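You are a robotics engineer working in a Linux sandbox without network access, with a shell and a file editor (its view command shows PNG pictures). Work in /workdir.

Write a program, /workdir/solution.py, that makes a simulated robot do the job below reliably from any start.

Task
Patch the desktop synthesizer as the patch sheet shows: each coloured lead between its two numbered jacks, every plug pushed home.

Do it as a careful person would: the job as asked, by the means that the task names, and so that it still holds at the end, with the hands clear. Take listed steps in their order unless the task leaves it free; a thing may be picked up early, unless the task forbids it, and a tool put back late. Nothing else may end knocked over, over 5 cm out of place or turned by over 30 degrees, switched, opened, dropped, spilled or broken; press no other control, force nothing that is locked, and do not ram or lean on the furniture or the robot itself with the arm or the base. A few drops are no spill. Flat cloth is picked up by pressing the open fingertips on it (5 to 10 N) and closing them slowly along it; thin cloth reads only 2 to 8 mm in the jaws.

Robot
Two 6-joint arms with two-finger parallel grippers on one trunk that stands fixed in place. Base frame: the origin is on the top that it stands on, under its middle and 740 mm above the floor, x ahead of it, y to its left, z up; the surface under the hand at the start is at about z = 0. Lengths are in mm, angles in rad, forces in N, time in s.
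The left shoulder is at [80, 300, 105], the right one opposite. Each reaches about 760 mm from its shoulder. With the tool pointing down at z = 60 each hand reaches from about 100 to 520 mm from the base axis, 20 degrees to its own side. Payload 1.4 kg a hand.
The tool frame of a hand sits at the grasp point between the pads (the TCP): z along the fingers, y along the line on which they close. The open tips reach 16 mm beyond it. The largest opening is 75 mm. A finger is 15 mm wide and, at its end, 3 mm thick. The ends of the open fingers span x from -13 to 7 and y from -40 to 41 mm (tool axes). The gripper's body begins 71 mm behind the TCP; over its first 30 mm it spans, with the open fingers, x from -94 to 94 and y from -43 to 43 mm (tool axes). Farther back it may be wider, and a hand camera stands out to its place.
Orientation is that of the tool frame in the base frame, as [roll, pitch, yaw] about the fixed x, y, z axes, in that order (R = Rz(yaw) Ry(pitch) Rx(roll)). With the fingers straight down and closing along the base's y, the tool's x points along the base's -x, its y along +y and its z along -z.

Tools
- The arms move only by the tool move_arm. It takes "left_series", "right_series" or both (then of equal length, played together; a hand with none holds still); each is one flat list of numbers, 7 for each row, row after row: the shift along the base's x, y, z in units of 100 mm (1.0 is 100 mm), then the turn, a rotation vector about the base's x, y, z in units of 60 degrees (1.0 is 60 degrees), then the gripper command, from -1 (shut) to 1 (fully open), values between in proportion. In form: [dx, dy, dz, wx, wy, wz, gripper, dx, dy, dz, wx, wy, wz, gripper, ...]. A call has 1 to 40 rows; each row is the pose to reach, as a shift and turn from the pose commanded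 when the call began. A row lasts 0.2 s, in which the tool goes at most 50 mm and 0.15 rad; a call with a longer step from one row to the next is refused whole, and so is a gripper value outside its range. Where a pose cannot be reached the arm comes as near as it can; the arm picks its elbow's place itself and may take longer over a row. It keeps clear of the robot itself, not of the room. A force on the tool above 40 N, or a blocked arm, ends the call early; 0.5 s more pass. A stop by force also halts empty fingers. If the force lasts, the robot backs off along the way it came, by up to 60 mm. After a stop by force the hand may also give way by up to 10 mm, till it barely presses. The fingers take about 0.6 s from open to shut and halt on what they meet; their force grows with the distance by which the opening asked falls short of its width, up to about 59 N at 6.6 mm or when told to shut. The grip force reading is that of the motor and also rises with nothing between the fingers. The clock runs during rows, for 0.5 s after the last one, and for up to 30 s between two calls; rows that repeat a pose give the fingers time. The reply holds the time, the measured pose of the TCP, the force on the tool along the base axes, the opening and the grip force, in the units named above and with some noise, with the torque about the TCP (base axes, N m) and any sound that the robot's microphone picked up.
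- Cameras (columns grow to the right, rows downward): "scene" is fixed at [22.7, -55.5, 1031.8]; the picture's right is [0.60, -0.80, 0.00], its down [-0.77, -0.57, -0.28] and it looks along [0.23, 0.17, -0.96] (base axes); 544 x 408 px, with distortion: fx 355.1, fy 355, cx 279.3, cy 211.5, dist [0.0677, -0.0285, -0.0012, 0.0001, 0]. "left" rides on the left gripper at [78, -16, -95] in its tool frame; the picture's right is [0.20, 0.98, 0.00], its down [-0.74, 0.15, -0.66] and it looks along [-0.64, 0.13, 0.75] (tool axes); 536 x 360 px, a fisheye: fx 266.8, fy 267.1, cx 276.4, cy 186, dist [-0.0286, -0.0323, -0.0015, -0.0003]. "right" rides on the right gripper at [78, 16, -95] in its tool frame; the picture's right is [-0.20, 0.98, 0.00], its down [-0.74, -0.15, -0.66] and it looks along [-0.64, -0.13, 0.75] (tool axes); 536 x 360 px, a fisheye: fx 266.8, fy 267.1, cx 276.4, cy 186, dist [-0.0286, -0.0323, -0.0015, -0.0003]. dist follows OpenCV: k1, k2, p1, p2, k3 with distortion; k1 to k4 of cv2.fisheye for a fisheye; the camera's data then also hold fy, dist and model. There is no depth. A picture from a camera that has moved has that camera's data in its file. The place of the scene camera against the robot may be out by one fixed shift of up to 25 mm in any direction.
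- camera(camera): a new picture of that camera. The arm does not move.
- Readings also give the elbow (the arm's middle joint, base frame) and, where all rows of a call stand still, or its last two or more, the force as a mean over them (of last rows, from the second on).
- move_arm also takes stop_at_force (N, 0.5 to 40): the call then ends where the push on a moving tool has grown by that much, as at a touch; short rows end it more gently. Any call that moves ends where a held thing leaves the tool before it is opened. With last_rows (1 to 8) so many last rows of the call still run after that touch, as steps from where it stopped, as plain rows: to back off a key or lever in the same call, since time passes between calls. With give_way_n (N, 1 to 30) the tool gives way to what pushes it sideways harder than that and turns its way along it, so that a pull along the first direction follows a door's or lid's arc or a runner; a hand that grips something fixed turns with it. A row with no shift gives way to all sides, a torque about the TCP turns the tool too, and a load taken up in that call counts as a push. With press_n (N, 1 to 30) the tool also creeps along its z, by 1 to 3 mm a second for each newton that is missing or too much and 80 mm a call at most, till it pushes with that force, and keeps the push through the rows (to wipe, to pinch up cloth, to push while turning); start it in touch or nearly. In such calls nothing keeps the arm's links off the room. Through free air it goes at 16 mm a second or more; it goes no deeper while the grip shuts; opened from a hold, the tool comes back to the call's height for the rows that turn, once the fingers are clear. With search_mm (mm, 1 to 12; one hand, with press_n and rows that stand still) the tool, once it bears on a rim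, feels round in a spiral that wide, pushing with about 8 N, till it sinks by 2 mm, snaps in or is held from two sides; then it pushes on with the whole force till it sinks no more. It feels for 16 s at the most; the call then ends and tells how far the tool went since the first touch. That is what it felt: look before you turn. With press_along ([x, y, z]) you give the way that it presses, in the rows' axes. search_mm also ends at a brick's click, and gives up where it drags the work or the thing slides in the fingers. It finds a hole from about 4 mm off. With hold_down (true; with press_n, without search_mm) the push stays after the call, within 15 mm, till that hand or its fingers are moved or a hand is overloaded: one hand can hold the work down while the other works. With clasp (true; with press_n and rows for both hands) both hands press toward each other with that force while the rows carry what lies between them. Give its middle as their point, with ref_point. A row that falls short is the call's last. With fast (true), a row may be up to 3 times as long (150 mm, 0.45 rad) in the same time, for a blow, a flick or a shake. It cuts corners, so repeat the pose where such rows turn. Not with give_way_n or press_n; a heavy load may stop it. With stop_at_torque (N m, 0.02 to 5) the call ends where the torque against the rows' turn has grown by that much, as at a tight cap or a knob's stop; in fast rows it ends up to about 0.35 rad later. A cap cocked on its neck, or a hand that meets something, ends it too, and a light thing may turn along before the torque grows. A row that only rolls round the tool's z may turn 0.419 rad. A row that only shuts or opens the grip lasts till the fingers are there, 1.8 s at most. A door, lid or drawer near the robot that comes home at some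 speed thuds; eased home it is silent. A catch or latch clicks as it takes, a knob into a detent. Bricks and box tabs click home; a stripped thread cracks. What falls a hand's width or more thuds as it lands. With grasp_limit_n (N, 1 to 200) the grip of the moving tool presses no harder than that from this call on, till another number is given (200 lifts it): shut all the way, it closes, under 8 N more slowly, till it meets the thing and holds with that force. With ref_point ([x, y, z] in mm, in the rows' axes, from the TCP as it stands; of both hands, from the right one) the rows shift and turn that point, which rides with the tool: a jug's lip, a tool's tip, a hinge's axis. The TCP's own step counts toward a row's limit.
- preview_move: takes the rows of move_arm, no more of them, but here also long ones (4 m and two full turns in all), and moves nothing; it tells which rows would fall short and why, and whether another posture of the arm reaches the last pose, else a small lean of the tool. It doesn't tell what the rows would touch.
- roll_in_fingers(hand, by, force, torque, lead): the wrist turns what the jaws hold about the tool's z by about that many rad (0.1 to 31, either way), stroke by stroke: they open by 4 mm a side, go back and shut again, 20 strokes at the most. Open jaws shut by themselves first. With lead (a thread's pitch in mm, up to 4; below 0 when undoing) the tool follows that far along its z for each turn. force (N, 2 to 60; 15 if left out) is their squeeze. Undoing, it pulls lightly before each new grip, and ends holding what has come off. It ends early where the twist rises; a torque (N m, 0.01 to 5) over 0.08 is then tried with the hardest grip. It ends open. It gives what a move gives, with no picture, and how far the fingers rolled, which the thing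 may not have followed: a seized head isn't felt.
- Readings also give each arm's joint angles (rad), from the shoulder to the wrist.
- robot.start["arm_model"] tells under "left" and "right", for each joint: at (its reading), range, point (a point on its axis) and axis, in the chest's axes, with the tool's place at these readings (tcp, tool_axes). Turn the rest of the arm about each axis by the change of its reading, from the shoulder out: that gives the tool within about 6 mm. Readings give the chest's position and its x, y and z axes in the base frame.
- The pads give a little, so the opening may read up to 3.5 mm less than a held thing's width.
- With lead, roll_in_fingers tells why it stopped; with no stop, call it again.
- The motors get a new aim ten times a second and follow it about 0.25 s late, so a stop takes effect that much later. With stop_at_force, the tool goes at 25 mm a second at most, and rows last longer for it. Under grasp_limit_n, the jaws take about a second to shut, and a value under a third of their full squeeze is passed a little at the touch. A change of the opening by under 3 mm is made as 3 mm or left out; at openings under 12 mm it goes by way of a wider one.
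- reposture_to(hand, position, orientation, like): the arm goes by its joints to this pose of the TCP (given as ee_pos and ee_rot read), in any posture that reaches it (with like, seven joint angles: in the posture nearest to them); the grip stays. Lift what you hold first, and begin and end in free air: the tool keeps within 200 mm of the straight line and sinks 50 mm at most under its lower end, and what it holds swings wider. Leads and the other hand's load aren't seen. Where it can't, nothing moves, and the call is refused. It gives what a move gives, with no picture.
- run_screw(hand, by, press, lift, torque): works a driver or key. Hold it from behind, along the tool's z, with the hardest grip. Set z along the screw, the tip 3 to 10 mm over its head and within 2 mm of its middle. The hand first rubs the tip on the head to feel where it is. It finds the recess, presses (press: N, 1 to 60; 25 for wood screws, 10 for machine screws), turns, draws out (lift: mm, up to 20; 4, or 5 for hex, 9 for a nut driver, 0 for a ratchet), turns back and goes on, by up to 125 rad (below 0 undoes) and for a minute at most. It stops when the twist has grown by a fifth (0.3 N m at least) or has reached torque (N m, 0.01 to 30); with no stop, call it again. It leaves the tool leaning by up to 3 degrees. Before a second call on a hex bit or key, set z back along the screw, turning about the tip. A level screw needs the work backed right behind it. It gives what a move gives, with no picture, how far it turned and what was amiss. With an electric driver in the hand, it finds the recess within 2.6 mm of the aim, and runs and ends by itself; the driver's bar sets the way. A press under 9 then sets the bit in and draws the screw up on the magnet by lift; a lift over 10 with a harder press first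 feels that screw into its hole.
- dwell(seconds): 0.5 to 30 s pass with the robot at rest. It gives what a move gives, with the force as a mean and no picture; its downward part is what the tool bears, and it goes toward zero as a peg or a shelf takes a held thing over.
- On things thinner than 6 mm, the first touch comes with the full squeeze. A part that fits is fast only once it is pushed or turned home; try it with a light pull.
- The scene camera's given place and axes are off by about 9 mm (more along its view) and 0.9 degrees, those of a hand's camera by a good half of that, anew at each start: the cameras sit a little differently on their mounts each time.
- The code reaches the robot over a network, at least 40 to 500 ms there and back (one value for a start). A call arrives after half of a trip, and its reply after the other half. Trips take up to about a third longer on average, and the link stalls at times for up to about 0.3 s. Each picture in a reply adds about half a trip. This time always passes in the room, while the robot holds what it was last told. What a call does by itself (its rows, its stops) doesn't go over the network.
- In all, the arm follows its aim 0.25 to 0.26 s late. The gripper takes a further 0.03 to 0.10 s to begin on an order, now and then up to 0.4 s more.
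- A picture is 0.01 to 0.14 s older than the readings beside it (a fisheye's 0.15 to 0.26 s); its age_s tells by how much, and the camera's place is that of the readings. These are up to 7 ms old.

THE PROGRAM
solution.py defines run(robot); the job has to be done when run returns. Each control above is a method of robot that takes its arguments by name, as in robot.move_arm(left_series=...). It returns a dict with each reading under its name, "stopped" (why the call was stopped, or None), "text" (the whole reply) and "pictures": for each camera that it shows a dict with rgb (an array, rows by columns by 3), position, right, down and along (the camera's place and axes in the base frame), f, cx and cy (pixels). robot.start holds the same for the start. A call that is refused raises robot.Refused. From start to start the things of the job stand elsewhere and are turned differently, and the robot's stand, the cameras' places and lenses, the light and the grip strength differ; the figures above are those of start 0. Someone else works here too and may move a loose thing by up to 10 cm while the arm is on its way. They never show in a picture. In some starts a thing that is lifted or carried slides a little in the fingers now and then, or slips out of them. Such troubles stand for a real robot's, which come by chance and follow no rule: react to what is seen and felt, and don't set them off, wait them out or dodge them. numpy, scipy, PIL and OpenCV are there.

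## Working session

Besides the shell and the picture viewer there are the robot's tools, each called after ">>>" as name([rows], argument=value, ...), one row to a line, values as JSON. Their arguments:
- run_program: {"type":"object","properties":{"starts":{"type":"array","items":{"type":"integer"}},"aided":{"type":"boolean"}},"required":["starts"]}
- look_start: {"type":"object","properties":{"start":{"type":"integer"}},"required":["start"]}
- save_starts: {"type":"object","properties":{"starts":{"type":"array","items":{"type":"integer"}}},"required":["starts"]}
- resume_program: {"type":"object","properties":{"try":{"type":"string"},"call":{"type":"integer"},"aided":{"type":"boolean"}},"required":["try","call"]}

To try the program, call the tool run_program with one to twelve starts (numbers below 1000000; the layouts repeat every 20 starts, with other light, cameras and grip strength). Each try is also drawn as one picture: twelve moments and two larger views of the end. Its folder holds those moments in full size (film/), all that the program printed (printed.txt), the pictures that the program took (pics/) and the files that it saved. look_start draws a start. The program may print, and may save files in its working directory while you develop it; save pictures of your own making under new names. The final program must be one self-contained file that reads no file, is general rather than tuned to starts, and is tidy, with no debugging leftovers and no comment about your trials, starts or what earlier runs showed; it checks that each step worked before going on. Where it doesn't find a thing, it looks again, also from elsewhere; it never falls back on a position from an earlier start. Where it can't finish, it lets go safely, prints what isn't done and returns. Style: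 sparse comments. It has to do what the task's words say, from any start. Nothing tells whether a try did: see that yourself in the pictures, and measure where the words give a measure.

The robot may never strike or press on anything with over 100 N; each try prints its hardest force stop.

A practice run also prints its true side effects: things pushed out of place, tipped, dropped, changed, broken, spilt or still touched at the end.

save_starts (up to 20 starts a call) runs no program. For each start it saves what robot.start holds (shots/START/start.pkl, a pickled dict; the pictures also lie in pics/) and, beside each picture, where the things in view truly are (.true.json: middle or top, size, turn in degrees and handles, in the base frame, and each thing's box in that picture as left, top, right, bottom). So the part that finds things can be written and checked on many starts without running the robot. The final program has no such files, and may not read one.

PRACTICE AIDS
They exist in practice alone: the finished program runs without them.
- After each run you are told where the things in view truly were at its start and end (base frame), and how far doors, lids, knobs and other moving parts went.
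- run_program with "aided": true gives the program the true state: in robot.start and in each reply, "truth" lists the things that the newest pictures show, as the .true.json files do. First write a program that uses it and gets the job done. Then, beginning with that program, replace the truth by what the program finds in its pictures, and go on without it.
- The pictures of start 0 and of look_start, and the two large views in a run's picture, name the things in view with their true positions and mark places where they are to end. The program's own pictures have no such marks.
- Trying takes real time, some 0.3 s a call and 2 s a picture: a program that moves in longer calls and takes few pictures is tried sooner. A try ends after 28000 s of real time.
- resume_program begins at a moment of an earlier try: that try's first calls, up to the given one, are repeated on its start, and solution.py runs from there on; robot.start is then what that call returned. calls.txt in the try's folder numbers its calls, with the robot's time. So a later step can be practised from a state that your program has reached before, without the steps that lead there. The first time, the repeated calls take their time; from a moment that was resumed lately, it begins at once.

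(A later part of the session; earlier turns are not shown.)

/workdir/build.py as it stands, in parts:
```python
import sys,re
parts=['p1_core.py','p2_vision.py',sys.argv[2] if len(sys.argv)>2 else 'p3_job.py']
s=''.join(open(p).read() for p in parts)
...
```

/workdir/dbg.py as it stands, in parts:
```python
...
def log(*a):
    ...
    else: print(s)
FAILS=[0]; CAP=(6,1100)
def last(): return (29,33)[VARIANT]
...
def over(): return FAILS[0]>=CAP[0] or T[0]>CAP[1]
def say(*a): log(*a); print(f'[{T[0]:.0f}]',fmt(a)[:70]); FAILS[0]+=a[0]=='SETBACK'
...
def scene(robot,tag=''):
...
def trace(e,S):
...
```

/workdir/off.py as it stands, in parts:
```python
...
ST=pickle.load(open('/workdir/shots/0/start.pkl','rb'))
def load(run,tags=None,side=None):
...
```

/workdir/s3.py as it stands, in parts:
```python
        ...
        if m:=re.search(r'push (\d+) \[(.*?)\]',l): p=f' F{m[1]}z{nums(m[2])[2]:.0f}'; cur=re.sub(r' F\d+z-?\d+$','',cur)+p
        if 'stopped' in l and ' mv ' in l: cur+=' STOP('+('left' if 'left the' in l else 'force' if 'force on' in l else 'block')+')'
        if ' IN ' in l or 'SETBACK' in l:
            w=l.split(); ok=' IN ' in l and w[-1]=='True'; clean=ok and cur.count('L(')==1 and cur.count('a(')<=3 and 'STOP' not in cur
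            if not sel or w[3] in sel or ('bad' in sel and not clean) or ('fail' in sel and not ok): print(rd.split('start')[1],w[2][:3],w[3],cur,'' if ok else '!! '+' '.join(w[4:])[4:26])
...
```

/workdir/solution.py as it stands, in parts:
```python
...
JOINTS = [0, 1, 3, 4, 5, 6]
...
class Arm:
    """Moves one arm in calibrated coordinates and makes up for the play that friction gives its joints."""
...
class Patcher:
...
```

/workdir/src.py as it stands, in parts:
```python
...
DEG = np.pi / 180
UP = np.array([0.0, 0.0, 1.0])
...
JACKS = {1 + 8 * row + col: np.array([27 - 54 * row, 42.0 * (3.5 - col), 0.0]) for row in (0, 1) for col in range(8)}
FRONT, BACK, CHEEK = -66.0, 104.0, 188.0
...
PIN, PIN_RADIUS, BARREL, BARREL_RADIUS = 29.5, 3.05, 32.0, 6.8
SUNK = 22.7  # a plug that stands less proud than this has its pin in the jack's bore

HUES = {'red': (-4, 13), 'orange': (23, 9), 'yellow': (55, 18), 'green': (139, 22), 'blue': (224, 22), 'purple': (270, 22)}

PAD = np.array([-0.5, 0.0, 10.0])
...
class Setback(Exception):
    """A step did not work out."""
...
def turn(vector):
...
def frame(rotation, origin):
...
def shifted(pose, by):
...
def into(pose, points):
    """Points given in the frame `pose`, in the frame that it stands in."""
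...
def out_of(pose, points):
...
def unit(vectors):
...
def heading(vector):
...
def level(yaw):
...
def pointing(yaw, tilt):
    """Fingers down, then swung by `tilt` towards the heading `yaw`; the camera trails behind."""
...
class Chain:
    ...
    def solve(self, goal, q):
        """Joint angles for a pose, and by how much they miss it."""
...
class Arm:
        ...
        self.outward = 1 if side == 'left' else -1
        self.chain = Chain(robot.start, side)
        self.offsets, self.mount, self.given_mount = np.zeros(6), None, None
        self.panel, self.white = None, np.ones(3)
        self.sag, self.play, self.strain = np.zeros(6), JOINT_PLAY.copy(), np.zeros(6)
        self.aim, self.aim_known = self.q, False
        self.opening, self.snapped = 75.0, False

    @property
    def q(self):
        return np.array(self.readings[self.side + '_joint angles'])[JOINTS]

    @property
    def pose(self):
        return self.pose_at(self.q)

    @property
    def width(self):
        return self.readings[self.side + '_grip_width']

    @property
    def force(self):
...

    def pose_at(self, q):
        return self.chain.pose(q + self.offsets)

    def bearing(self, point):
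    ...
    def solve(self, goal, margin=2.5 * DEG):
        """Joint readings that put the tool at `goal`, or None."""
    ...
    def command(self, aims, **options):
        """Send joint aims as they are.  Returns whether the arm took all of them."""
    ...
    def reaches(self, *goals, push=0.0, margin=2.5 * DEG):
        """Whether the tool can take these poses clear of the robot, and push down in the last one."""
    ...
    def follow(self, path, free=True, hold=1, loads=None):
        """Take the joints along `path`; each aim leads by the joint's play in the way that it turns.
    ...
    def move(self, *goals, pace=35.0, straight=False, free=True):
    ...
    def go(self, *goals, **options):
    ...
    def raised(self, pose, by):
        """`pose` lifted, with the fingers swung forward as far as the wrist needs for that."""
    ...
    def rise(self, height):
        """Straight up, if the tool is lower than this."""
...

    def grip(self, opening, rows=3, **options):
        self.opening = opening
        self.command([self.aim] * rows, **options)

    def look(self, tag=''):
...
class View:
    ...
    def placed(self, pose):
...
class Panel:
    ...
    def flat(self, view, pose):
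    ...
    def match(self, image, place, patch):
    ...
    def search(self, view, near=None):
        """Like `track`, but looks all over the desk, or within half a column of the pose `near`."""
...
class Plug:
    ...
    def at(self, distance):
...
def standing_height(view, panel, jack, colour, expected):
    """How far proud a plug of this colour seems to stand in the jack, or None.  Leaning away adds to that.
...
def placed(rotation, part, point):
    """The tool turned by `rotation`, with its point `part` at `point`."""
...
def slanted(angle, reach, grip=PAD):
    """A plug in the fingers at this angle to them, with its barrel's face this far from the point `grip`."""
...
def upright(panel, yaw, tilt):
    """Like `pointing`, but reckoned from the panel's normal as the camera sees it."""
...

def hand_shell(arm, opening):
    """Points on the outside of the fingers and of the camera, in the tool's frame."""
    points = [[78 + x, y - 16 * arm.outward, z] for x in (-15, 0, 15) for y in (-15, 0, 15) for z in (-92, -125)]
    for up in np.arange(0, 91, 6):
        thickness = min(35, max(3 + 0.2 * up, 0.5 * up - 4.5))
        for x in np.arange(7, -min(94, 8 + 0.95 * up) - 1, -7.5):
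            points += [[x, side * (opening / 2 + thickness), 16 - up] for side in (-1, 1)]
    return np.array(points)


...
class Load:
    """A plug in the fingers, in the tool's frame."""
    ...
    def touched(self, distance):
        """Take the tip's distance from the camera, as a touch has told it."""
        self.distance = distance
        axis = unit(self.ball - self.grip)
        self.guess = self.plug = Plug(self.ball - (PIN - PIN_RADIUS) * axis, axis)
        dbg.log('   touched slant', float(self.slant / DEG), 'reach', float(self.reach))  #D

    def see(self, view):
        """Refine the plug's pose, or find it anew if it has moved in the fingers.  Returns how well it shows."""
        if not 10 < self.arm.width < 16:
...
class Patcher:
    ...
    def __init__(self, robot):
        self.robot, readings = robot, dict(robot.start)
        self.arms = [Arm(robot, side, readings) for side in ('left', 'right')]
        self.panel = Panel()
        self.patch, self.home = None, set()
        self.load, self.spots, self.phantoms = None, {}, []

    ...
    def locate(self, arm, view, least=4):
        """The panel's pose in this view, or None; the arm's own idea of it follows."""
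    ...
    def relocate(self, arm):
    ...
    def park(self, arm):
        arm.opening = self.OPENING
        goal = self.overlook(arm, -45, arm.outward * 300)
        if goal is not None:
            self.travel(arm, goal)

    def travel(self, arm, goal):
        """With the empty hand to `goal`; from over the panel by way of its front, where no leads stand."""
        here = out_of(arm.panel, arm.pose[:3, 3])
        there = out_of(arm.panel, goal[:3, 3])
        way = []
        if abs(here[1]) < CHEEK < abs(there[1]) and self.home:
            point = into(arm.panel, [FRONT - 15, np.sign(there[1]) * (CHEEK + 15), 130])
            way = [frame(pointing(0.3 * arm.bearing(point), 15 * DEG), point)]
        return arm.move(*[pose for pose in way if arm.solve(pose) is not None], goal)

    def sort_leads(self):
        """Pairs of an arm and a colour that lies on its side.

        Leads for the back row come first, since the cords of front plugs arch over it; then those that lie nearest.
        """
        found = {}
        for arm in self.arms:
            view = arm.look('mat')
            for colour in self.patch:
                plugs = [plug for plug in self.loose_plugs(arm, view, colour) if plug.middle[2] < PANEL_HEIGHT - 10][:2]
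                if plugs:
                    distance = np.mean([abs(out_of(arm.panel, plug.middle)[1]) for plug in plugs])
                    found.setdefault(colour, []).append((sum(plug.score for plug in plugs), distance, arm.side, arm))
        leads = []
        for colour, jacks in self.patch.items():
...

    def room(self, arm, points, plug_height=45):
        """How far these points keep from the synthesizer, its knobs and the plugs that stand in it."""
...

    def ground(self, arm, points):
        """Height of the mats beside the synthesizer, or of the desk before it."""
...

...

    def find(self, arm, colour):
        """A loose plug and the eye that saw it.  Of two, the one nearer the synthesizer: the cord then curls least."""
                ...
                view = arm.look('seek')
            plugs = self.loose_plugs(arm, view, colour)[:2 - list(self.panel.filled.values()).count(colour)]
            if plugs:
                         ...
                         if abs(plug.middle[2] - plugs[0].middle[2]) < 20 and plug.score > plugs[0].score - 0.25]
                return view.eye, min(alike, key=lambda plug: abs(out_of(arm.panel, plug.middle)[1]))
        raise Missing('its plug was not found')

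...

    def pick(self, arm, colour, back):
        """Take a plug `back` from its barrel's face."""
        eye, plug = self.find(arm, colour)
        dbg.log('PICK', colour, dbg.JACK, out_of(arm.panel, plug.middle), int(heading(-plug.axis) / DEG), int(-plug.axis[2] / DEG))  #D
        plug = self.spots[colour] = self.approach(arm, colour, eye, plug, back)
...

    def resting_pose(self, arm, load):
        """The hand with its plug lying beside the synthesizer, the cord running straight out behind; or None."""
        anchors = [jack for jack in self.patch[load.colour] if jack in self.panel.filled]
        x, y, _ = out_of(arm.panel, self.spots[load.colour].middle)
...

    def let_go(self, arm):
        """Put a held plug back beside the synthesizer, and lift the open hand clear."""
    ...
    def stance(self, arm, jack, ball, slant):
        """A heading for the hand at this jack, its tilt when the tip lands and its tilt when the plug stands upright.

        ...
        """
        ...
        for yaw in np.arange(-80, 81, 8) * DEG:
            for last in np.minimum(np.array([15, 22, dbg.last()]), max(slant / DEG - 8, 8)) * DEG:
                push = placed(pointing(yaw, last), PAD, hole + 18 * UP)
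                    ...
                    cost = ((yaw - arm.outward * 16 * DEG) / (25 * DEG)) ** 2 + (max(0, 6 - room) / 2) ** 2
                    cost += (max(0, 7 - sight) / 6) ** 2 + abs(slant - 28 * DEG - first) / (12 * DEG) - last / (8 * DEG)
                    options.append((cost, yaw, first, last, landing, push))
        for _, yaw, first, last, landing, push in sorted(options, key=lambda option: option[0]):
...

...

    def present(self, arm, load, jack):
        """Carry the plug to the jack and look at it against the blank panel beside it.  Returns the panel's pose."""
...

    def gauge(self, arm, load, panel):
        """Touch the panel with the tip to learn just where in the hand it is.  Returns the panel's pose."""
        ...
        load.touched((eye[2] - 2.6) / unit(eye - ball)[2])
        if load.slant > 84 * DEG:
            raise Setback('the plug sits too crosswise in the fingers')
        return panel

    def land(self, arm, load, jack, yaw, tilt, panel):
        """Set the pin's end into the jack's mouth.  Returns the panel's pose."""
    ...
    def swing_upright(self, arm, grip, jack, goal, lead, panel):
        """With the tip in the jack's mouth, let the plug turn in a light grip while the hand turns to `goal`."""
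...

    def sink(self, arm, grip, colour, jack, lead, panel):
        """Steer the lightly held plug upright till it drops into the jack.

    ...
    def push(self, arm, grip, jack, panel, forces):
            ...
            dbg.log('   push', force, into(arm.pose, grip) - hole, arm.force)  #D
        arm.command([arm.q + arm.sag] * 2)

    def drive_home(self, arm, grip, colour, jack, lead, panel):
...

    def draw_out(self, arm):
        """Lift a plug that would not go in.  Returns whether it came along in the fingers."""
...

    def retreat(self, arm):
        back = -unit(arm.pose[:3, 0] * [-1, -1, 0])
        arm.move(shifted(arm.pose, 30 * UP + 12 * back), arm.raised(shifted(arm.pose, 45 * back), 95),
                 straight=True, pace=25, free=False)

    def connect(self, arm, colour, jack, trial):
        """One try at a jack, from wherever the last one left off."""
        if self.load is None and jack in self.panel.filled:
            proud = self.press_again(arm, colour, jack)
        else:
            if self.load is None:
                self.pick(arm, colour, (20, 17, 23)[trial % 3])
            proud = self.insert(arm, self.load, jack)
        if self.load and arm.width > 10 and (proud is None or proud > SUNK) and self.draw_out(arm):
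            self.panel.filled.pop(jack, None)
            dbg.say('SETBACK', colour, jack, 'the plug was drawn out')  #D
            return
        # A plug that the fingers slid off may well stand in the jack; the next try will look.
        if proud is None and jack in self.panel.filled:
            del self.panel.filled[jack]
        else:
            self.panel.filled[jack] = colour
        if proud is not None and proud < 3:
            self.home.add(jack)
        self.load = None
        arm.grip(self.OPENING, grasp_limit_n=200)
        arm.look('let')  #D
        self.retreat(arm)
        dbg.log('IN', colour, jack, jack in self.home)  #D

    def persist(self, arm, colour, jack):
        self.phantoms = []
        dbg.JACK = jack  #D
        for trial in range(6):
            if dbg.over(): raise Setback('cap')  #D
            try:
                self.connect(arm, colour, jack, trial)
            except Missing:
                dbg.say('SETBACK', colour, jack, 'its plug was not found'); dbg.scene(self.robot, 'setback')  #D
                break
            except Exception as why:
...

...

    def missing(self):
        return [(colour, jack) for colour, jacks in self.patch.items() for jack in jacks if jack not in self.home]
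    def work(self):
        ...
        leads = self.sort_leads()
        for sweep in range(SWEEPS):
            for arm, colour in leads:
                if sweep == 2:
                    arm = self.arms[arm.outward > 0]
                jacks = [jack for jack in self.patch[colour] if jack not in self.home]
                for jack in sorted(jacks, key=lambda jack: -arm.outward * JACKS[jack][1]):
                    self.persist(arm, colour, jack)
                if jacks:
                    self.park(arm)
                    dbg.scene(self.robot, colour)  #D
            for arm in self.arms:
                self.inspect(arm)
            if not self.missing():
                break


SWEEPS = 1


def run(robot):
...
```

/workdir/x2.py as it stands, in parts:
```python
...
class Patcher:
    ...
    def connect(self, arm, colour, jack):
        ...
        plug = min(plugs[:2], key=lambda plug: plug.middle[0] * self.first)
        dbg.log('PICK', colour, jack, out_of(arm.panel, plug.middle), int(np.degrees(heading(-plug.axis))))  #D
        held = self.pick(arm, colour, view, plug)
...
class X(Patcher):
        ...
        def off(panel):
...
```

```bash
cd /workdir && python - <<'E'
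s=open('p3_job.py').read()
def rep(a,b,n=1):
    global s
    assert s.count(a)==n,(s.count(a),a)
    s=s.replace(a,b)
def between(a,b,new):
    global s
    i=s.index(a); j=s.index(b,i); s=s[:i]+new+s[j:]

rep('''        dbg.log('   touched slant', float(self.slant / DEG), 'reach', float(self.reach))  #D
''','''        dbg.log('   touched slant', float(self.slant / DEG), 'reach', float(self.reach))  #D
        if not (-10 * DEG < self.slant < 86 * DEG and 4 < self.reach < 36):
            raise Setback('the plug sits badly in the fingers')
''')
rep('''        if load.slant > 84 * DEG:
            raise Setback('the plug sits too crosswise in the fingers')
''','')
between('    def travel(self','    def sort_leads','''    def before_panel(self, arm, y, height):
        """A list with a pose in front of the panel, where no leads stand; empty if the arm cannot take it."""
        for x in (FRONT - 30, FRONT - 10, FRONT + 10):
            point = into(arm.panel, [x, y, 80])
            pose = arm.raised(frame(pointing(0.3 * arm.bearing(point), 10 * DEG), point), height - 80)
            if arm.reaches(pose):
                return [pose]
        return []

    def travel(self, arm, goal):
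        """With the empty hand to `goal`; to and from the panel by way of its front corner, above the cords."""
        here, there = out_of(arm.panel, [arm.pose[:3, 3], goal[:3, 3]])[:, 1]
        crossing = self.home and (abs(here) < CHEEK) != (abs(there) < CHEEK)
        return arm.move(*self.before_panel(arm, arm.outward * (CHEEK + 25), 170) if crossing else [], goal)

''')
between('    def find(self','        arm.opening = self.OPENING\n        places','''    def find(self, arm, colour, jack):
        """A loose plug and the eye that saw it.

        Of two, a back jack gets the one on the shorter strand, towards which the loop will lean; a front jack gets
        the one nearer the synthesizer, so that the strands do not cross.
        """
''')
rep('''                return view.eye, min(alike, key=lambda plug: abs(out_of(arm.panel, plug.middle)[1]))
''','''                x, y, _ = out_of(arm.panel, [plug.middle for plug in alike]).T
                return view.eye, alike[np.argmax(x) if JACKS[jack][0] > 0 and dbg.VARIANT == 0 else np.argmin(abs(y))]
''')
rep("def pick(self, arm, colour, back):","def pick(self, arm, colour, jack, back):")
rep("self.find(arm, colour)","self.find(arm, colour, jack)")
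rep("self.pick(arm, colour, (20","self.pick(arm, colour, jack, (20")
rep("colour, dbg.JACK, out_of","colour, jack, out_of")
rep("        dbg.JACK = jack  #D\n","")
rep("np.array([15, 22, dbg.last()])","np.array([15, 22, 29, 36])")
rep("+ abs(slant - 28 * DEG - first) / (12 * DEG) - last / (8 * DEG)","+ abs(slant - 28 * DEG - first) / (12 * DEG)\n                    cost += abs(last - 29 * DEG) / (8 * DEG)")

between('    def present(self','    def gauge(self','''    def carry(self, arm, load, jack, goal, shell):
        """Bring the plug to `goal` from the front, so that its own cord and all others stay behind the hand."""
        here, lift = out_of(arm.panel, arm.pose[:3, 3])[1], 95 if self.home else 70
        way = [arm.raised(arm.pose, max(lift + 55 - arm.pose[2, 3], 10))]
        for other in self.anchors(load.colour, jack):
            for y in (arm.outward * (CHEEK + 25), JACKS[other][1]):
                if (y - here) * (y - JACKS[jack][1]) < 0:
                    way += self.before_panel(arm, y, 120)
        low = goal
        for gap in (15, 30, 42, 55) if self.home else ():
            pose = shifted(goal, -gap * level(facing(goal)))
            if self.room(arm, into(pose, shell), 60) < 5 or not arm.reaches(arm.raised(pose, lift), pose):
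                break
            low = pose
        dbg.log('   carry', len(way), float(np.linalg.norm(low[:3, 3] - goal[:3, 3])))  #D
        arm.go(*way, arm.raised(low, lift), shifted(low, 5 * UP), goal)

    def present(self, arm, load, jack):
        """Carry the plug to the jack and look at it against the blank panel beside it.  Returns the panel's pose."""
        for _ in range(3):
            slant = load.slant
            if not 10 * DEG < slant < 95 * DEG or load.reach < 8 or load.grip[2] > 15 or abs(load.grip[0]) > 8:
                break
            yaw, tilt, _ = self.stance(arm, jack, load.ball, slant)
            rotation, shell = pointing(yaw, tilt), np.vstack([hand_shell(arm, 14), load.plug.at(np.arange(-45, 30, 7))])
            sight, inward = unit(rotation @ (arm.mount[:3, 3] - load.ball)), -np.sign(JACKS[jack][1])
            poses = [placed(rotation, load.ball, into(arm.panel, JACKS[jack] + [0, side * 19, 0]) + 16 * sight / sight[2])
                     for side in (inward, -inward)]
            show = max(poses, key=lambda pose: min(self.room(arm, into(shifted(pose, -14 * UP), shell), 70), 8))
            self.carry(arm, load, jack, show, shell)
            view = arm.look('show')
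            load.see(view)
            panel = self.locate(arm, view, least=2)
            if panel is None:
                self.relocate(arm)
            elif abs(load.slant - slant) < 15 * DEG:
                return panel
        raise Setback('the plug could not be brought to the jack')

''')
rep('''def hand_shell(''','''def facing(pose):
    """The heading of a hand whose fingers point more or less down."""
    return heading(pose[:3, 1]) - 90 * DEG


def hand_shell(''')
rep('''    def ground(self''','''    def anchors(self, colour, but=None):
        """The jacks in which this lead already stands."""
        return [jack for jack in self.patch[colour] if jack in self.panel.filled and jack != but]

    def ground(self''')
rep("anchors = [jack for jack in self.patch[load.colour] if jack in self.panel.filled]","anchors = self.anchors(load.colour)")
rep("[:2 - list(self.panel.filled.values()).count(colour)]","[:2 - len(self.anchors(colour))]")

between('    def sink(self','    def draw_out','''    def sink(self, arm, load, jack, lead, panel):
        """Steer the lightly held plug upright till it drops into the jack.

        Returns how proud it stands (None if it has come out) and the panel's pose.
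        """
        yaw, tilt, stalls = facing(arm.pose), np.arccos(-arm.pose[2, 2]), 0
        ahead, aside = level(yaw), level(yaw + 90 * DEG)
        for step in range(7):
            view, panel = self.sight(arm, panel, 'arc')
            hole, normal = into(panel, JACKS[jack]), panel[:3, 2]
            height = (into(arm.pose, load.grip) - hole) @ normal
            astray = into(arm.pose, load.grip) - hole - height * normal
            proud = standing_height(view, panel, jack, load.colour, height - load.reach + 3)
            dbg.log('   arc', np.array([astray @ ahead, astray @ aside, height]), 'proud', proud, 'lead', float(lead @ ahead))  #D
            if proud is None or arm.width < 10 or abs(astray @ ahead - 2) > 22 or abs(astray @ aside) > 6 or proud < height - 31:
                return None, panel
            stalls += proud < 26
            if proud < SUNK or step == 6 or stalls > 3:
                break
            eye = out_of(panel, view.eye) - JACKS[jack]
            lean = min(1.5 * (proud - 23.5) * np.hypot(*eye[:2]) / (eye[2] - proud), 20)
            # Tilting the hand along eases the turn that the plug has to make in the fingers.
            tilt = min(tilt + 0.7 * max(lean, 0) * DEG, 44 * DEG)
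            if astray @ ahead < -6:
                lean = astray @ ahead + 2
            lead = lead - 0.09 * lean * ahead - 0.15 * (astray @ aside) * aside
            lead = lead * min(1, 2.6 / np.linalg.norm(lead))
            drop, press = (4, 4) if proud < 26 else (1, 3)
            point = hole + (height - drop) * normal
            arm.follow([arm.nearest(placed(upright(panel, yaw, tilt), load.grip, point), arm.q)] * 3, free=False,
                       loads=[(point, lead + shake * aside - press * normal) for shake in (1, -1, 0)])
        return proud, panel

    def push(self, arm, grip, jack, panel, forces):
        """Grip firmly and push down the jack's axis, harder and harder, till the plug snaps home."""
        hole, normal, pad, start = into(panel, JACKS[jack]), panel[:3, 2], into(arm.pose, grip), arm.pose[:3, :3]
        excess = np.arccos(-start[2, 2]) - 34 * DEG
        steeper = [placed(turn(part * excess * start[:, 1]) @ start, grip, pad) for part in (0.4, 0.8, 1)]
        if excess > 3 * DEG and max(forces) > 20 and arm.solve(steeper[-1], 12 * DEG) is not None:
            arm.follow([arm.nearest(pose, arm.q) for pose in steeper], free=False, hold=0, loads=[(pad, -2 * normal)] * 3)
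        arm.grip(0, rows=1, grasp_limit_n=30)
        rotation = arm.pose[:3, :3]
        for force in forces:
            if arm.snapped or arm.width < 10 or arm.force[2] > 31:
                break
            pad = out_of(panel, into(arm.pose, grip)) - JACKS[jack]
            astray = pad * [1, 1, 0] * max(0, 1 - 5 / np.hypot(*pad[:2]))
            point = into(panel, JACKS[jack] + astray + max(pad[2] - 7, 8) * UP)
            wiggle = [3 * UP, 0 * UP, 0 * UP] if force < 20 else [2.5 * level(way * DEG) for way in (0, 90, 180, 270)] + [0 * UP]
            if not arm.follow([arm.nearest(placed(rotation, grip, point), arm.q)] * len(wiggle), free=False, hold=0,
                              loads=[(point, extra - force * normal) for extra in wiggle]):
                break
            dbg.log('   push', force, into(arm.pose, grip) - hole, arm.force)  #D
        arm.relax()

    def drive_home(self, arm, load, jack, lead, panel, least=0):
        """Bring a lightly held plug from the jack's mouth home.  Returns how proud it stands, or None.

        If it seems less proud than `least` before any push, it has slid off the jack.
        """
        arm.snapped = False
        for _ in range(3):
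            proud, panel = self.sink(arm, load, jack, lead, panel)
            if proud is None or proud < least:
                return None
            if proud > 27:
                return proud
            # A hard push would wedge a pin that is not yet in line with the bore.
            self.push(arm, load.grip, jack, panel, (7, 13, 18, 23, 28) if proud < SUNK else (7, 13, 17))
            if arm.snapped:
                proud = standing_height(*self.sight(arm, panel, 'let'), jack, load.colour, 0)
                dbg.log('   seated', proud)  #D
                return proud if proud is not None and proud < 7 else 0
            arm.grip(0, rows=1, grasp_limit_n=self.LIGHT_GRIP)
            least = -5
        return max(proud, SEATED)

    def insert(self, arm, load, jack):
        """Returns how proud the plug stands in the jack, or None."""
        panel = self.gauge(arm, load, self.present(arm, load, jack))
        yaw, first, last = self.stance(arm, jack, load.ball, load.slant)
        panel = self.land(arm, load, jack, yaw, first, panel)
        self.swing_upright(arm, load.grip, jack, upright(panel, yaw, last), -level(yaw), panel)
        return self.drive_home(arm, load, jack, -level(yaw), panel, least=13)

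    def press_again(self, arm, colour, jack):
        """Take a standing plug afresh near its top and push it.  Returns how proud it stands, or None."""
        yaw, _, tilt = self.stance(arm, jack, slanted(31 * DEG, 20).at(PIN), 31 * DEG)
        goal = pointing(yaw, tilt)
        above = placed(goal, PAD, into(arm.panel, JACKS[jack] + 62 * UP) - 22 * level(yaw))
        arm.opening, arm.snapped = self.OPENING, False
        arm.rise(170)
        for pose in self.before_panel(arm, JACKS[jack][1], 150):
            self.travel(arm, pose)
        arm.go(arm.raised(shifted(above, -45 * level(yaw)), 45), above, pace=25)
        view = arm.look('proud')
        panel = self.locate(arm, view, least=2)
        if panel is None:
            self.relocate(arm)
            raise Setback('the synthesizer has moved')
        proud = standing_height(view, panel, jack, colour, 8)
        dbg.log('   again', proud)  #D
        if proud is None or proud < SEATED:
            return proud
        barrel = JACKS[jack] + (min(proud, 23) + 22) * UP
        arm.go(placed(goal, PAD, into(panel, barrel) + 1.8 * max(proud - 23, 0) * level(yaw)), straight=True, pace=12)
        arm.grip(0, rows=4, grasp_limit_n=self.LIGHT_GRIP)
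        self.load = Load(arm, colour, slanted(tilt, 22))
        return self.drive_home(arm, self.load, jack, -0.3 * level(yaw), panel, least=-5)

''')
rep('''            arm.command([arm.q + arm.sag] * 2)
            return False''','''            arm.relax()
            return False''')
between('    def retreat(self','    def missing','''    def retreat(self, arm):
        """Lift the open hand off a plug and out to the front.  Where a cord has caught on it, slacken and turn."""
        start, back = arm.pose, -level(facing(arm.pose))
        out = self.before_panel(arm, out_of(arm.panel, start[:3, 3])[1], 160)
        arm.move(shifted(start, 30 * UP + 12 * back), straight=True, pace=25, free=False)
        for twist in np.array([0, 55, -55, 90, -90]) * DEG:
            turned = frame(turn(twist * UP) @ pointing(facing(start), 15 * DEG) if twist else start[:3, :3], start[:3, 3])
            slack, high = arm.raised(shifted(turned, 25 * back), 55), arm.raised(shifted(turned, 45 * back), 95)
            if twist and not arm.reaches(slack, high):
                continue
            if twist:
                arm.move(slack, free=False)
            arm.move(high, straight=True, pace=25, free=False)
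            if out and not arm.snagged:
                arm.move(*out, free=False)
            if not arm.snagged:
                return
            dbg.log('SNAG', int(twist / DEG), arm.force); arm.look('snag'); dbg.scene(self.robot, 'snag')  #D
            arm.move(arm.raised(shifted(start, 25 * back), 55), free=False)

    def connect(self, arm, colour, jack, trial):
        """One try at a jack, from wherever the last one left off."""
        if self.load is None and jack in self.panel.filled:
            proud = self.press_again(arm, colour, jack)
        else:
            if self.load is None:
                self.pick(arm, colour, jack, (20, 17, 23)[trial % 3])
            proud = self.insert(arm, self.load, jack)
        # A plug that stays proud after the snap has caught a cord under its barrel.
        wrong = proud is None or proud > SUNK or (arm.snapped and proud >= SEATED)
        if wrong and self.load and arm.width > 10 and self.draw_out(arm):
            self.panel.filled.pop(jack, None)
            dbg.say('SETBACK', colour, jack, 'the plug was drawn out')  #D
            return
        # A plug that the fingers slid off may well stand in the jack; the next try will look.
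        if proud is None and jack in self.panel.filled:
            del self.panel.filled[jack]
        else:
            self.panel.filled[jack] = colour
        if proud is not None and proud < SEATED:
            self.home.add(jack)
        self.load = None
        arm.grip(self.OPENING, grasp_limit_n=200)
        self.retreat(arm)
        dbg.log('IN', colour, jack, jack in self.home)  #D

    def turn_to(self, arm):
        """Make room for this arm."""
        if self.busy not in (None, arm):
            self.park(self.busy)
        self.busy = arm
        return arm

    def persist(self, arm, colour, jack):
        self.phantoms = []
        place = into(arm.panel, JACKS[jack])
        nearest = min(self.arms, key=lambda other: np.linalg.norm(place - other.chain.points[0]) - 100 * (other is arm))
        for trial in range(6):
            if dbg.over(): raise Setback('cap')  #D
            if self.load is None:
                self.turn_to(nearest if jack in self.panel.filled else arm)
            try:
                self.connect(self.busy, colour, jack, trial)
            except Missing:
                dbg.say('SETBACK', colour, jack, 'its plug was not found'); dbg.scene(self.robot, 'setback')  #D
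                break
            except Exception as why:
                dbg.trace(why, Setback); dbg.say('SETBACK', colour, jack, why); dbg.scene(self.robot, 'setback')  #D
                self.let_go(self.busy)
            if jack in self.home:
                break
        if self.load is not None:
            self.let_go(self.busy)

    def inspect(self):
        """Look at all plugs from the front, and strike off those that may not be home after all."""
        heights, empty = {jack: [] for jack in self.panel.filled}, set()
        for arm in self.arms[::self.busy.outward]:
            self.turn_to(arm)
            for y in (arm.outward * 150, arm.outward * 65):
                if not any(self.travel(arm, pose) for pose in self.before_panel(arm, y, 150)):
                    continue
                view = arm.look('inspect')
                panel = self.locate(arm, view)
                for jack in [jack for jack in heights if panel is not None and abs(JACKS[jack][1] - y) < 140]:
                    height = standing_height(view, panel, jack, self.panel.filled[jack], 0)
                    if height is not None:
                        heights[jack].append(height)
                    elif self.panel.match(self.panel.flat(view, panel)[0], JACKS[jack], self.panel.ring) > 0.86:
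                        empty.add(jack)
        dbg.log('INSPECT', {jack: [float(h) for h in seen] for jack, seen in heights.items()}, empty)  #D
        self.home -= {jack for jack, seen in heights.items() if (min(seen) > SEATED + 0.5 if seen else jack in empty)}

''')
between('        for sweep in range(SWEEPS):','SWEEPS = 1','''        for sweep in range(SWEEPS):
            for arm, colour in leads:
                if sweep == 2:
                    arm = self.arms[arm.outward > 0]
                jacks = [jack for jack in self.patch[colour] if jack not in self.home]
                skew = dbg.VARIANT * (JACKS[self.patch[colour][0]][1] != JACKS[self.patch[colour][1]][1])
                for jack in sorted(jacks, key=lambda jack: skew * JACKS[jack][0] - arm.outward * JACKS[jack][1]):
                    self.persist(arm, colour, jack)
                if jacks: self.park(self.busy); dbg.scene(self.robot, colour)  #D
            self.inspect()
            if not self.missing():
                break
        self.park(self.busy)
        for arm in self.arms:
            arm.rise(230)
        dbg.scene(self.robot, 'end')  #D


''')
rep('SWEEPS = 1','SWEEPS = 2')
rep("self.load, self.spots, self.phantoms = None, {}, []","self.busy, self.load, self.spots, self.phantoms = None, None, {}, []")
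open('p3_job.py','w').write(s)

s=open('p1_core.py').read()
rep('''jack's bore
''','''jack's bore
SEATED = 2.75  # and one that seems less proud than this is home
''')
rep('''    def pose_at(self''','''    @property
    def snagged(self):
        """Whether something holds the hand back, in free air."""
        return self.force[2] < -6.5 or np.linalg.norm(self.force) > 11

    def pose_at(self''')
rep('''    def grip(self''','''    def relax(self):
        self.command([self.q + self.sag] * 2)

    def grip(self''')
open('p1_core.py','w').write(s)
E
sed -i 's/^FAILS=\[0\]; CAP=(6,1100)/FAILS=[0]; CAP=(7,1250)/; /^def last()/d; /^def pushtilt/d' dbg.py
python - <<'E'
s=open('/workdir/s3.py').read()
s=s.replace("        if 'stopped' in l","        if m:=re.search(r'carry (\\d+) (\\d+)',l): cur+=f' c{m[1]}/{m[2]}'\n        if m:=re.search(r'(seated|again) (\\S+)',l): cur+=f' {m[1][:2]}{m[2]}'\n        if m:=re.search(r'SNAG (.*)',l): cur+=' SNAG'+m[1]\n        if 'INSPECT' in l and not sel: print(l)\n        if 'stopped' in l").replace("and 'STOP' not in cur","and 'STOP' not in cur and 'SNAG' not in cur")
open('/workdir/s3.py','w').write(s)
E
python build.py dev; python -m pyflakes src.py 2>&1 | head; cat /tmp/st.py | head -30
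```

```text
1633 lines
python3.13: No module named pyflakes
import sys,time; sys.path.insert(0,'/workdir')
from off import *
class R:
    start=ST; camera=lambda camera: ST
    preview_move=staticmethod(lambda **k: dict(text=''))
P=Patcher(R); [a.look() for a in P.arms]
seq=[(0,1,'r'),(0,2,'r'),(1,7,'o'),(1,14,'o'),(0,10,'g'),(0,5,'g'),(1,15,'p'),(1,3,'p'),(1,8,'w'),(1,16,'w'),(0,12,'b'),(0,13,'b'),(0,9,'y'),(0,11,'y')]
for c in ((270,0),(320,100),(270,100),(270,-100),(320,-50)):
    P.panel.filled={}; out=''; t=time.time()
    for a in P.arms: a.panel=frame(np.eye(3),[*c,50])
    for k,j,col in seq:
        y,f,l=P.stance(P.arms[k],j,slanted(67*DEG,19).at(PIN-PIN_RADIUS),67*DEG); out+=f' {j}:{y/DEG:.0f}/{f/DEG:.0f}/{l/DEG:.0f}'; P.panel.filled[j]=col
    print(c,out,'%.1fs'%(time.time()-t))
```

```bash
cd /workdir && cat > lint.py <<'E'
import ast,sys,builtins,re
src=open('solution.py').read(); t=ast.parse(src)
import symtable
top=symtable.symtable(src,'s','exec'); G={s.get_name() for s in top.get_symbols() if s.is_assigned() or s.is_imported()}|set(dir(builtins))
def walk(tb):
    for s in tb.get_symbols():
        if s.is_global() and s.get_name() not in G: print('undefined',s.get_name(),tb.get_name())
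        if tb.get_type()=='function' and s.is_local() and not s.is_referenced() and not s.get_name().startswith(('_','.')) and not any(s.get_name() in [x.get_name() for x in c.get_symbols()] for c in tb.get_children()): print('unused',s.get_name(),tb.get_name())
    for c in tb.get_children(): walk(c)
walk(top)
defs={n.name:n for n in ast.walk(t) if isinstance(n,ast.FunctionDef)}
attrs={n.attr for n in ast.walk(t) if isinstance(n,ast.Attribute) and isinstance(n.ctx,ast.Store)}|set(defs)|{x.id for c in ast.walk(t) if isinstance(c,ast.ClassDef) for a in c.body if isinstance(a,ast.Assign) for x in ast.walk(a.targets[0]) if isinstance(x,ast.Name)}
for n in ast.walk(t):
    if isinstance(n,ast.Attribute) and isinstance(n.value,ast.Name) and n.value.id in('self','arm','load','view','plug') and n.attr not in attrs: print('attr?',n.value.id,n.attr,n.lineno)
    if isinstance(n,ast.Call):
        name=n.func.id if isinstance(n.func,ast.Name) else n.func.attr if isinstance(n.func,ast.Attribute) and isinstance(n.func.value,ast.Name) and n.func.value.id in('self','arm','load') else None
        if name in defs and not any(isinstance(a,ast.Starred) for a in n.args):
            d=defs[name].args; P=[a.arg for a in d.args if a.arg!='self']; k=len(n.args)+len([x for x in n.keywords if x.arg in P])
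            if (k>len(P) and not d.vararg) or k<len(P)-len(d.defaults): print('args?',name,n.lineno)
for d in defs:
    if len(re.findall(r'\b'+d+r'\b',src))<2 and not d.startswith('__'): print('never used',d)
E
python lint.py; cat > /tmp/geo.py <<'E'
import sys,time; sys.path.insert(0,'/workdir')
from off import *
class R:
    start=ST; camera=lambda camera: ST
    preview_move=staticmethod(lambda **k: dict(text=''))
TR=[]
def command(self,aims,**o):
    q=aims[-1]; TR.extend([self.pose_at(a)[:3,3] for a in aims]); a=np.zeros(7); a[JOINTS]=q; self.readings[self.side+'_joint angles']=a; self.aim=q; self.aim_known=True; return True
Arm.command=command; Arm.anchor=lambda s:None
P=Patcher(R); [a.look() for a in P.arms]; P.patch=dict(r=[1,2],o=[7,14],g=[5,10],p=[3,15],w=[8,16],b=[12,13],y=[9,11])
G=[]; dbg.log=lambda *a:G.append(a)
for a in P.arms: a.play*=0
seq=[(0,1,'r'),(0,2,'r'),(1,14,'o'),(1,7,'o'),(0,10,'g'),(0,5,'g'),(1,15,'p'),(1,3,'p'),(1,8,'w'),(1,16,'w'),(0,12,'b'),(0,13,'b'),(0,9,'y'),(0,11,'y')]
for c in ((270,0),(320,100),(270,100),(270,-100),(320,-50)):
    P.panel.filled={}; P.home=set(); out=''; t=time.time()
    for a in P.arms: a.panel=frame(np.eye(3),[*c,50])
    for k,j,col in seq:
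        a=P.arms[k]; P.park(a); a.move(frame(pointing(0,-20*DEG),into(a.panel,[0,a.outward*300,15])))
        L=Load(a,col,slanted(67*DEG,19)); G.clear()
        a.look=lambda t:None; L.see=lambda v:1; P.locate=lambda *a,**k:np.eye(4)
        try:
            P.present(a,L,j); g=[x for x in G if 'carry' in x[0]][0]; s=[x for x in G if 'stance' in x[0]][0][1]
            out+=f' {j}:{s[0]:.0f}/{s[2]:.0f}c{g[1]}/{g[2]:.0f}'
            a.move(placed(pointing(s[0]*DEG,s[2]*DEG),PAD,into(a.panel,JACKS[j]+20*UP))); P.panel.filled[j]=col; P.home.add(j); P.retreat(a); e=out_of(a.panel,a.pose[:3,3]); out+='' if e[0]<-90 and e[2]>150 else f'(exit {e[0]:.0f},{e[2]:.0f})'
        except Setback as e: out+=f' {j}:!!{e}'
    print(c,out,'%.1fs'%(time.time()-t))
    print('   ',[[out_of(a.panel,p[:3,3]).round().astype(int).tolist()+[int(np.degrees(np.arccos(-p[2,2])))] for p in P.before_panel(a,a.outward*y,h)] for a in P.arms for y,h in((213,170),(213,120),(150,150))])
E
python /tmp/geo.py
```

```text
unused self _steps
unused margin reaches
unused times route
unused image numbers_agree
unused self places
unused offsets errors
unused panel errors
unused fronts plug_scores
unused axes plug_scores
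unused colour plug_scores
unused outline plug_scores
unused blur plug_scores
unused doubt plug_scores
unused light standing_height
unused points paper_tint
unused arm hand_shell
unused opening hand_shell
unused thickness hand_shell
unused x hand_shell
unused readings __init__
unused self overlook
unused self before_panel
unused plug_height room
unused but anchors
unused self ground
unused self touchdown
unused sight present
unused aside land
unused press sink
unused self push
args? placed 988
args? grip 1175
args? grip 1363
args? grip 1414
args? placed 1463
args? grip 1480
args? grip 1486
args? grip 1537
args? grip 1214
args? placed 1333
args? placed 1411
args? grip 1447
args? placed 1479
args? placed 1122
args? placed 1229
args? placed 1303
args? placed 1231
args? placed 1369
args? placed 1403
args? placed 1423
never used run
(270, 0)  1:16/29c1/0 2:16/29c3/55 14:-16/29c1/55 7:-16/29c2/15 10:16/29c1/55 5:16/29c3/55 15:-16/29c1/55 3:-16/29c3/55 8:-16/29c1/55 16:-16/29c2/55 12:16/29c1/55 13:16/29c3/55 9:16/29c1/55 11:16/29c3/55 14.3s
    [[[-96, 213, 170, 24]], [[-96, 213, 120, 9]], [[-96, 150, 150, 14]], [[-96, -213, 170, 24]], [[-96, -213, 120, 9]], [[-96, -150, 150, 14]]]
(320, 100)  1:16/29c1/0 2:16/29c3/55 14:-16/29c1/55 7:-16/29c2/15 10:16/29c1/55 5:16/29c3/55 15:-16/29c1/55 3:8/36c3/55 8:-16/29c1/55 16:-16/29c2/55 12:16/29c1/55 13:16/29c3/55 9:16/29c1/55 11:16/29c3/55 9.1s
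    [[[-96, 213, 170, 19]], [[-96, 213, 120, 9]], [[-96, 150, 150, 14]], [[-96, -213, 170, 14]], [[-96, -213, 120, 10]], [[-96, -150, 150, 14]]]
(270, 100)  1:16/29c1/0 2:16/29c3/55 14:-16/29c1/42 7:-16/29c2/15 10:16/29c1/55 5:16/29c3/55 15:-16/29c1/55 3:16/29c3/55 8:-16/29c1/55 16:-16/29c2/55 12:16/29c1/55 13:16/29c3/55 9:16/29c1/55 11:16/29c3/55 8.8s
    [[[-96, 213, 170, 29]], [[-96, 213, 120, 14]], [[-96, 150, 150, 24]], [[-96, -213, 170, 18]], [[-96, -213, 120, 9]], [[-96, -150, 150, 13]]]
(270, -100)  1:16/29c1/0 2:16/29c3/55 14:-16/29c1/55 7:-16/29c2/15 10:16/29c1/55 5:8/29c3/55 15:-16/29c1/55 3:-16/29c3/55 8:-16/29c1/55 16:-16/29c2/55 12:16/29c1/0 13:8/29c3/55 9:16/29c1/55 11:16/29c3/55 8.7s
    [[[-96, 213, 170, 18]], [[-96, 213, 120, 9]], [[-96, 150, 150, 13]], [[-96, -213, 170, 29]], [[-96, -213, 120, 14]], [[-96, -150, 150, 24]]]
(320, -50)  1:16/29c1/0 2:16/29c3/55 14:-16/29c1/55 7:-16/29c2/15 10:16/29c1/55 5:16/29c3/55 15:-16/29c1/55 3:-16/29c3/55 8:-16/29c1/55 16:-16/29c2/55 12:16/29c1/55 13:16/29c3/55 9:16/29c1/55 11:16/29c3/55 6.8s
    [[[-96, 213, 170, 19]], [[-96, 213, 120, 9]], [[-96, 150, 150, 10]], [[-96, -213, 170, 19]], [[-96, -213, 120, 9]], [[-96, -150, 150, 14]]]
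```

```bash
cd /workdir; ls; wc -l p1_core.py p2_vision.py p3_job.py solution.py; cat dbg.py; cat build.py
```

```text
__pycache__
a1.py
a2.py
a3.py
a4.py
a5.py
a6.py
build.py
dbg.py
dips.py
fp.py
hk.py
kin.py
lib.py
lint.py
m1.py
m2.py
m3.py
mont.py
mvd.py
off.py
old_p1_018.py
old_p1_019.py
old_p1_021.py
old_p2_017.py
old_p2_018.py
old_p2_019.py
old_p2_021.py
old_p3_013.py
old_p3_014.py
old_p3_017.py
old_p3_018.py
old_p3_019.py
old_p3_021.py
p1_core.py
p2_vision.py
p3_job.py
pics
pk.py
runs
s3.py
sc.py
sets.pkl
sh.py
shots
show.py
solution.py
src.py
start0
t1.py
t_let.py
t_see.py
tr.py
v
x1.py
x2.py
x3.py
z.py
zz.py
   347 p1_core.py
   468 p2_vision.py
   817 p3_job.py
  1632 solution.py
  3264 total
import numpy as np, pickle, cv2, os, time
np.set_printoptions(precision=1,suppress=True,linewidth=200)
N=[0]; CALL=[0]; T=[0.]; ON=os.path.basename(os.getcwd())!='workdir'; LAST={}
def fmt(a): return ' '.join(f'{x:.2f}' if isinstance(x,(float,np.floating)) else str(x) for x in a)
def log(*a):
    s=f'[{T[0]:.1f}] '+fmt(a)
    if ON: open('log.txt','a').write(s+'\n')
    else: print(s)
FAILS=[0]; CAP=(7,1250)
JACK=0
VARIANT=0
def over(): return FAILS[0]>=CAP[0] or T[0]>CAP[1]
def say(*a): log(*a); print(f'[{T[0]:.0f}]',fmt(a)[:70]); FAILS[0]+=a[0]=='SETBACK'
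def move(arm,r):
    T[0]=r['t']
    extra=[l for l in r['text'].split('\n') if not any(l.startswith(k) for k in ('t:','left_','right_','chest','left joints','right joints'))]
    log('   mv',arm.side[0],arm.pose[:3,3],'lag',np.degrees(arm.aim-arm.q),'F',arm.force,'w',arm.width,*extra)
def truth(r):
    t=r.get('truth') or []; t=t['things'] if isinstance(t,dict) else t
    return [(x['name'].split()[0],x['centre'],x.get('tilt'),x.get('yaw')) for x in t if 'plug' in x['name']]
def picture(arm,view,pic,tag,reply={}):
    view.n=N[0]; N[0]+=1; log('   pic',view.n,arm.side[0],tag)
    if ON:
        os.makedirs('d',exist_ok=True)
        pickle.dump(dict(pic=pic,q=view.q,pose=view.pose,side=arm.side,tag=tag,tool=arm.pose,mount=arm.mount,offsets=arm.offsets,panel=arm.panel,white=arm.white,t=T[0],truth=truth(reply),width=arm.width),open(f'd/{view.n:03d}.pkl','wb'))
def mark(view,P,col=(0,255,0),pix=False):
    if ON: pickle.dump((view.n,np.asarray(P).reshape(-1,2) if pix else view.project(np.asarray(P,float).reshape(-1,3)),col),open('marks.pkl','ab'))
def dump(name,obj):
    if ON: pickle.dump(obj,open(name+'.pkl','wb'))
def scene(robot,tag=''):
    r=robot.camera(camera='scene'); n=N[0]; N[0]+=1; log('   pic',n,'s',tag)
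    pickle.dump(dict(pic=r['pictures']['scene'],side='scene',tag=tag,t=T[0]),open(f'd/{n:03d}.pkl','wb'))
    if r.get('truth'):
        t=r['truth']; t=t['things'] if isinstance(t,dict) else t
        log('   truth',[(x['name'][:3],x['centre'],x.get('tilt')) for x in t if 'plug' in x['name']])

def begin(robot):
    global VARIANT
    VARIANT=int(robot.start['pictures']['left']['rgb'][::7,::7].sum())%2; log('variant',VARIANT)
def trace(e,S):
    import traceback
    if not isinstance(e,S): log('TRACE',traceback.format_exc())
import sys,re
parts=['p1_core.py','p2_vision.py',sys.argv[2] if len(sys.argv)>2 else 'p3_job.py']
s=''.join(open(p).read() for p in parts)
if len(sys.argv)>1 and sys.argv[1]=='final':
    s='\n'.join(l for l in s.split('\n') if not l.rstrip().endswith('#D'))
    s=re.sub(r"\.look\('[^']*'\)",'.look()',s).replace("look(self, tag='')",'look(self)').replace('Refused as why:','Refused:')
    assert 'dbg' not in s
open('solution.py','w').write(s); open('src.py','w').write(s); compile(s,'s','exec'); print(len(s.split('\n')),'lines')
```

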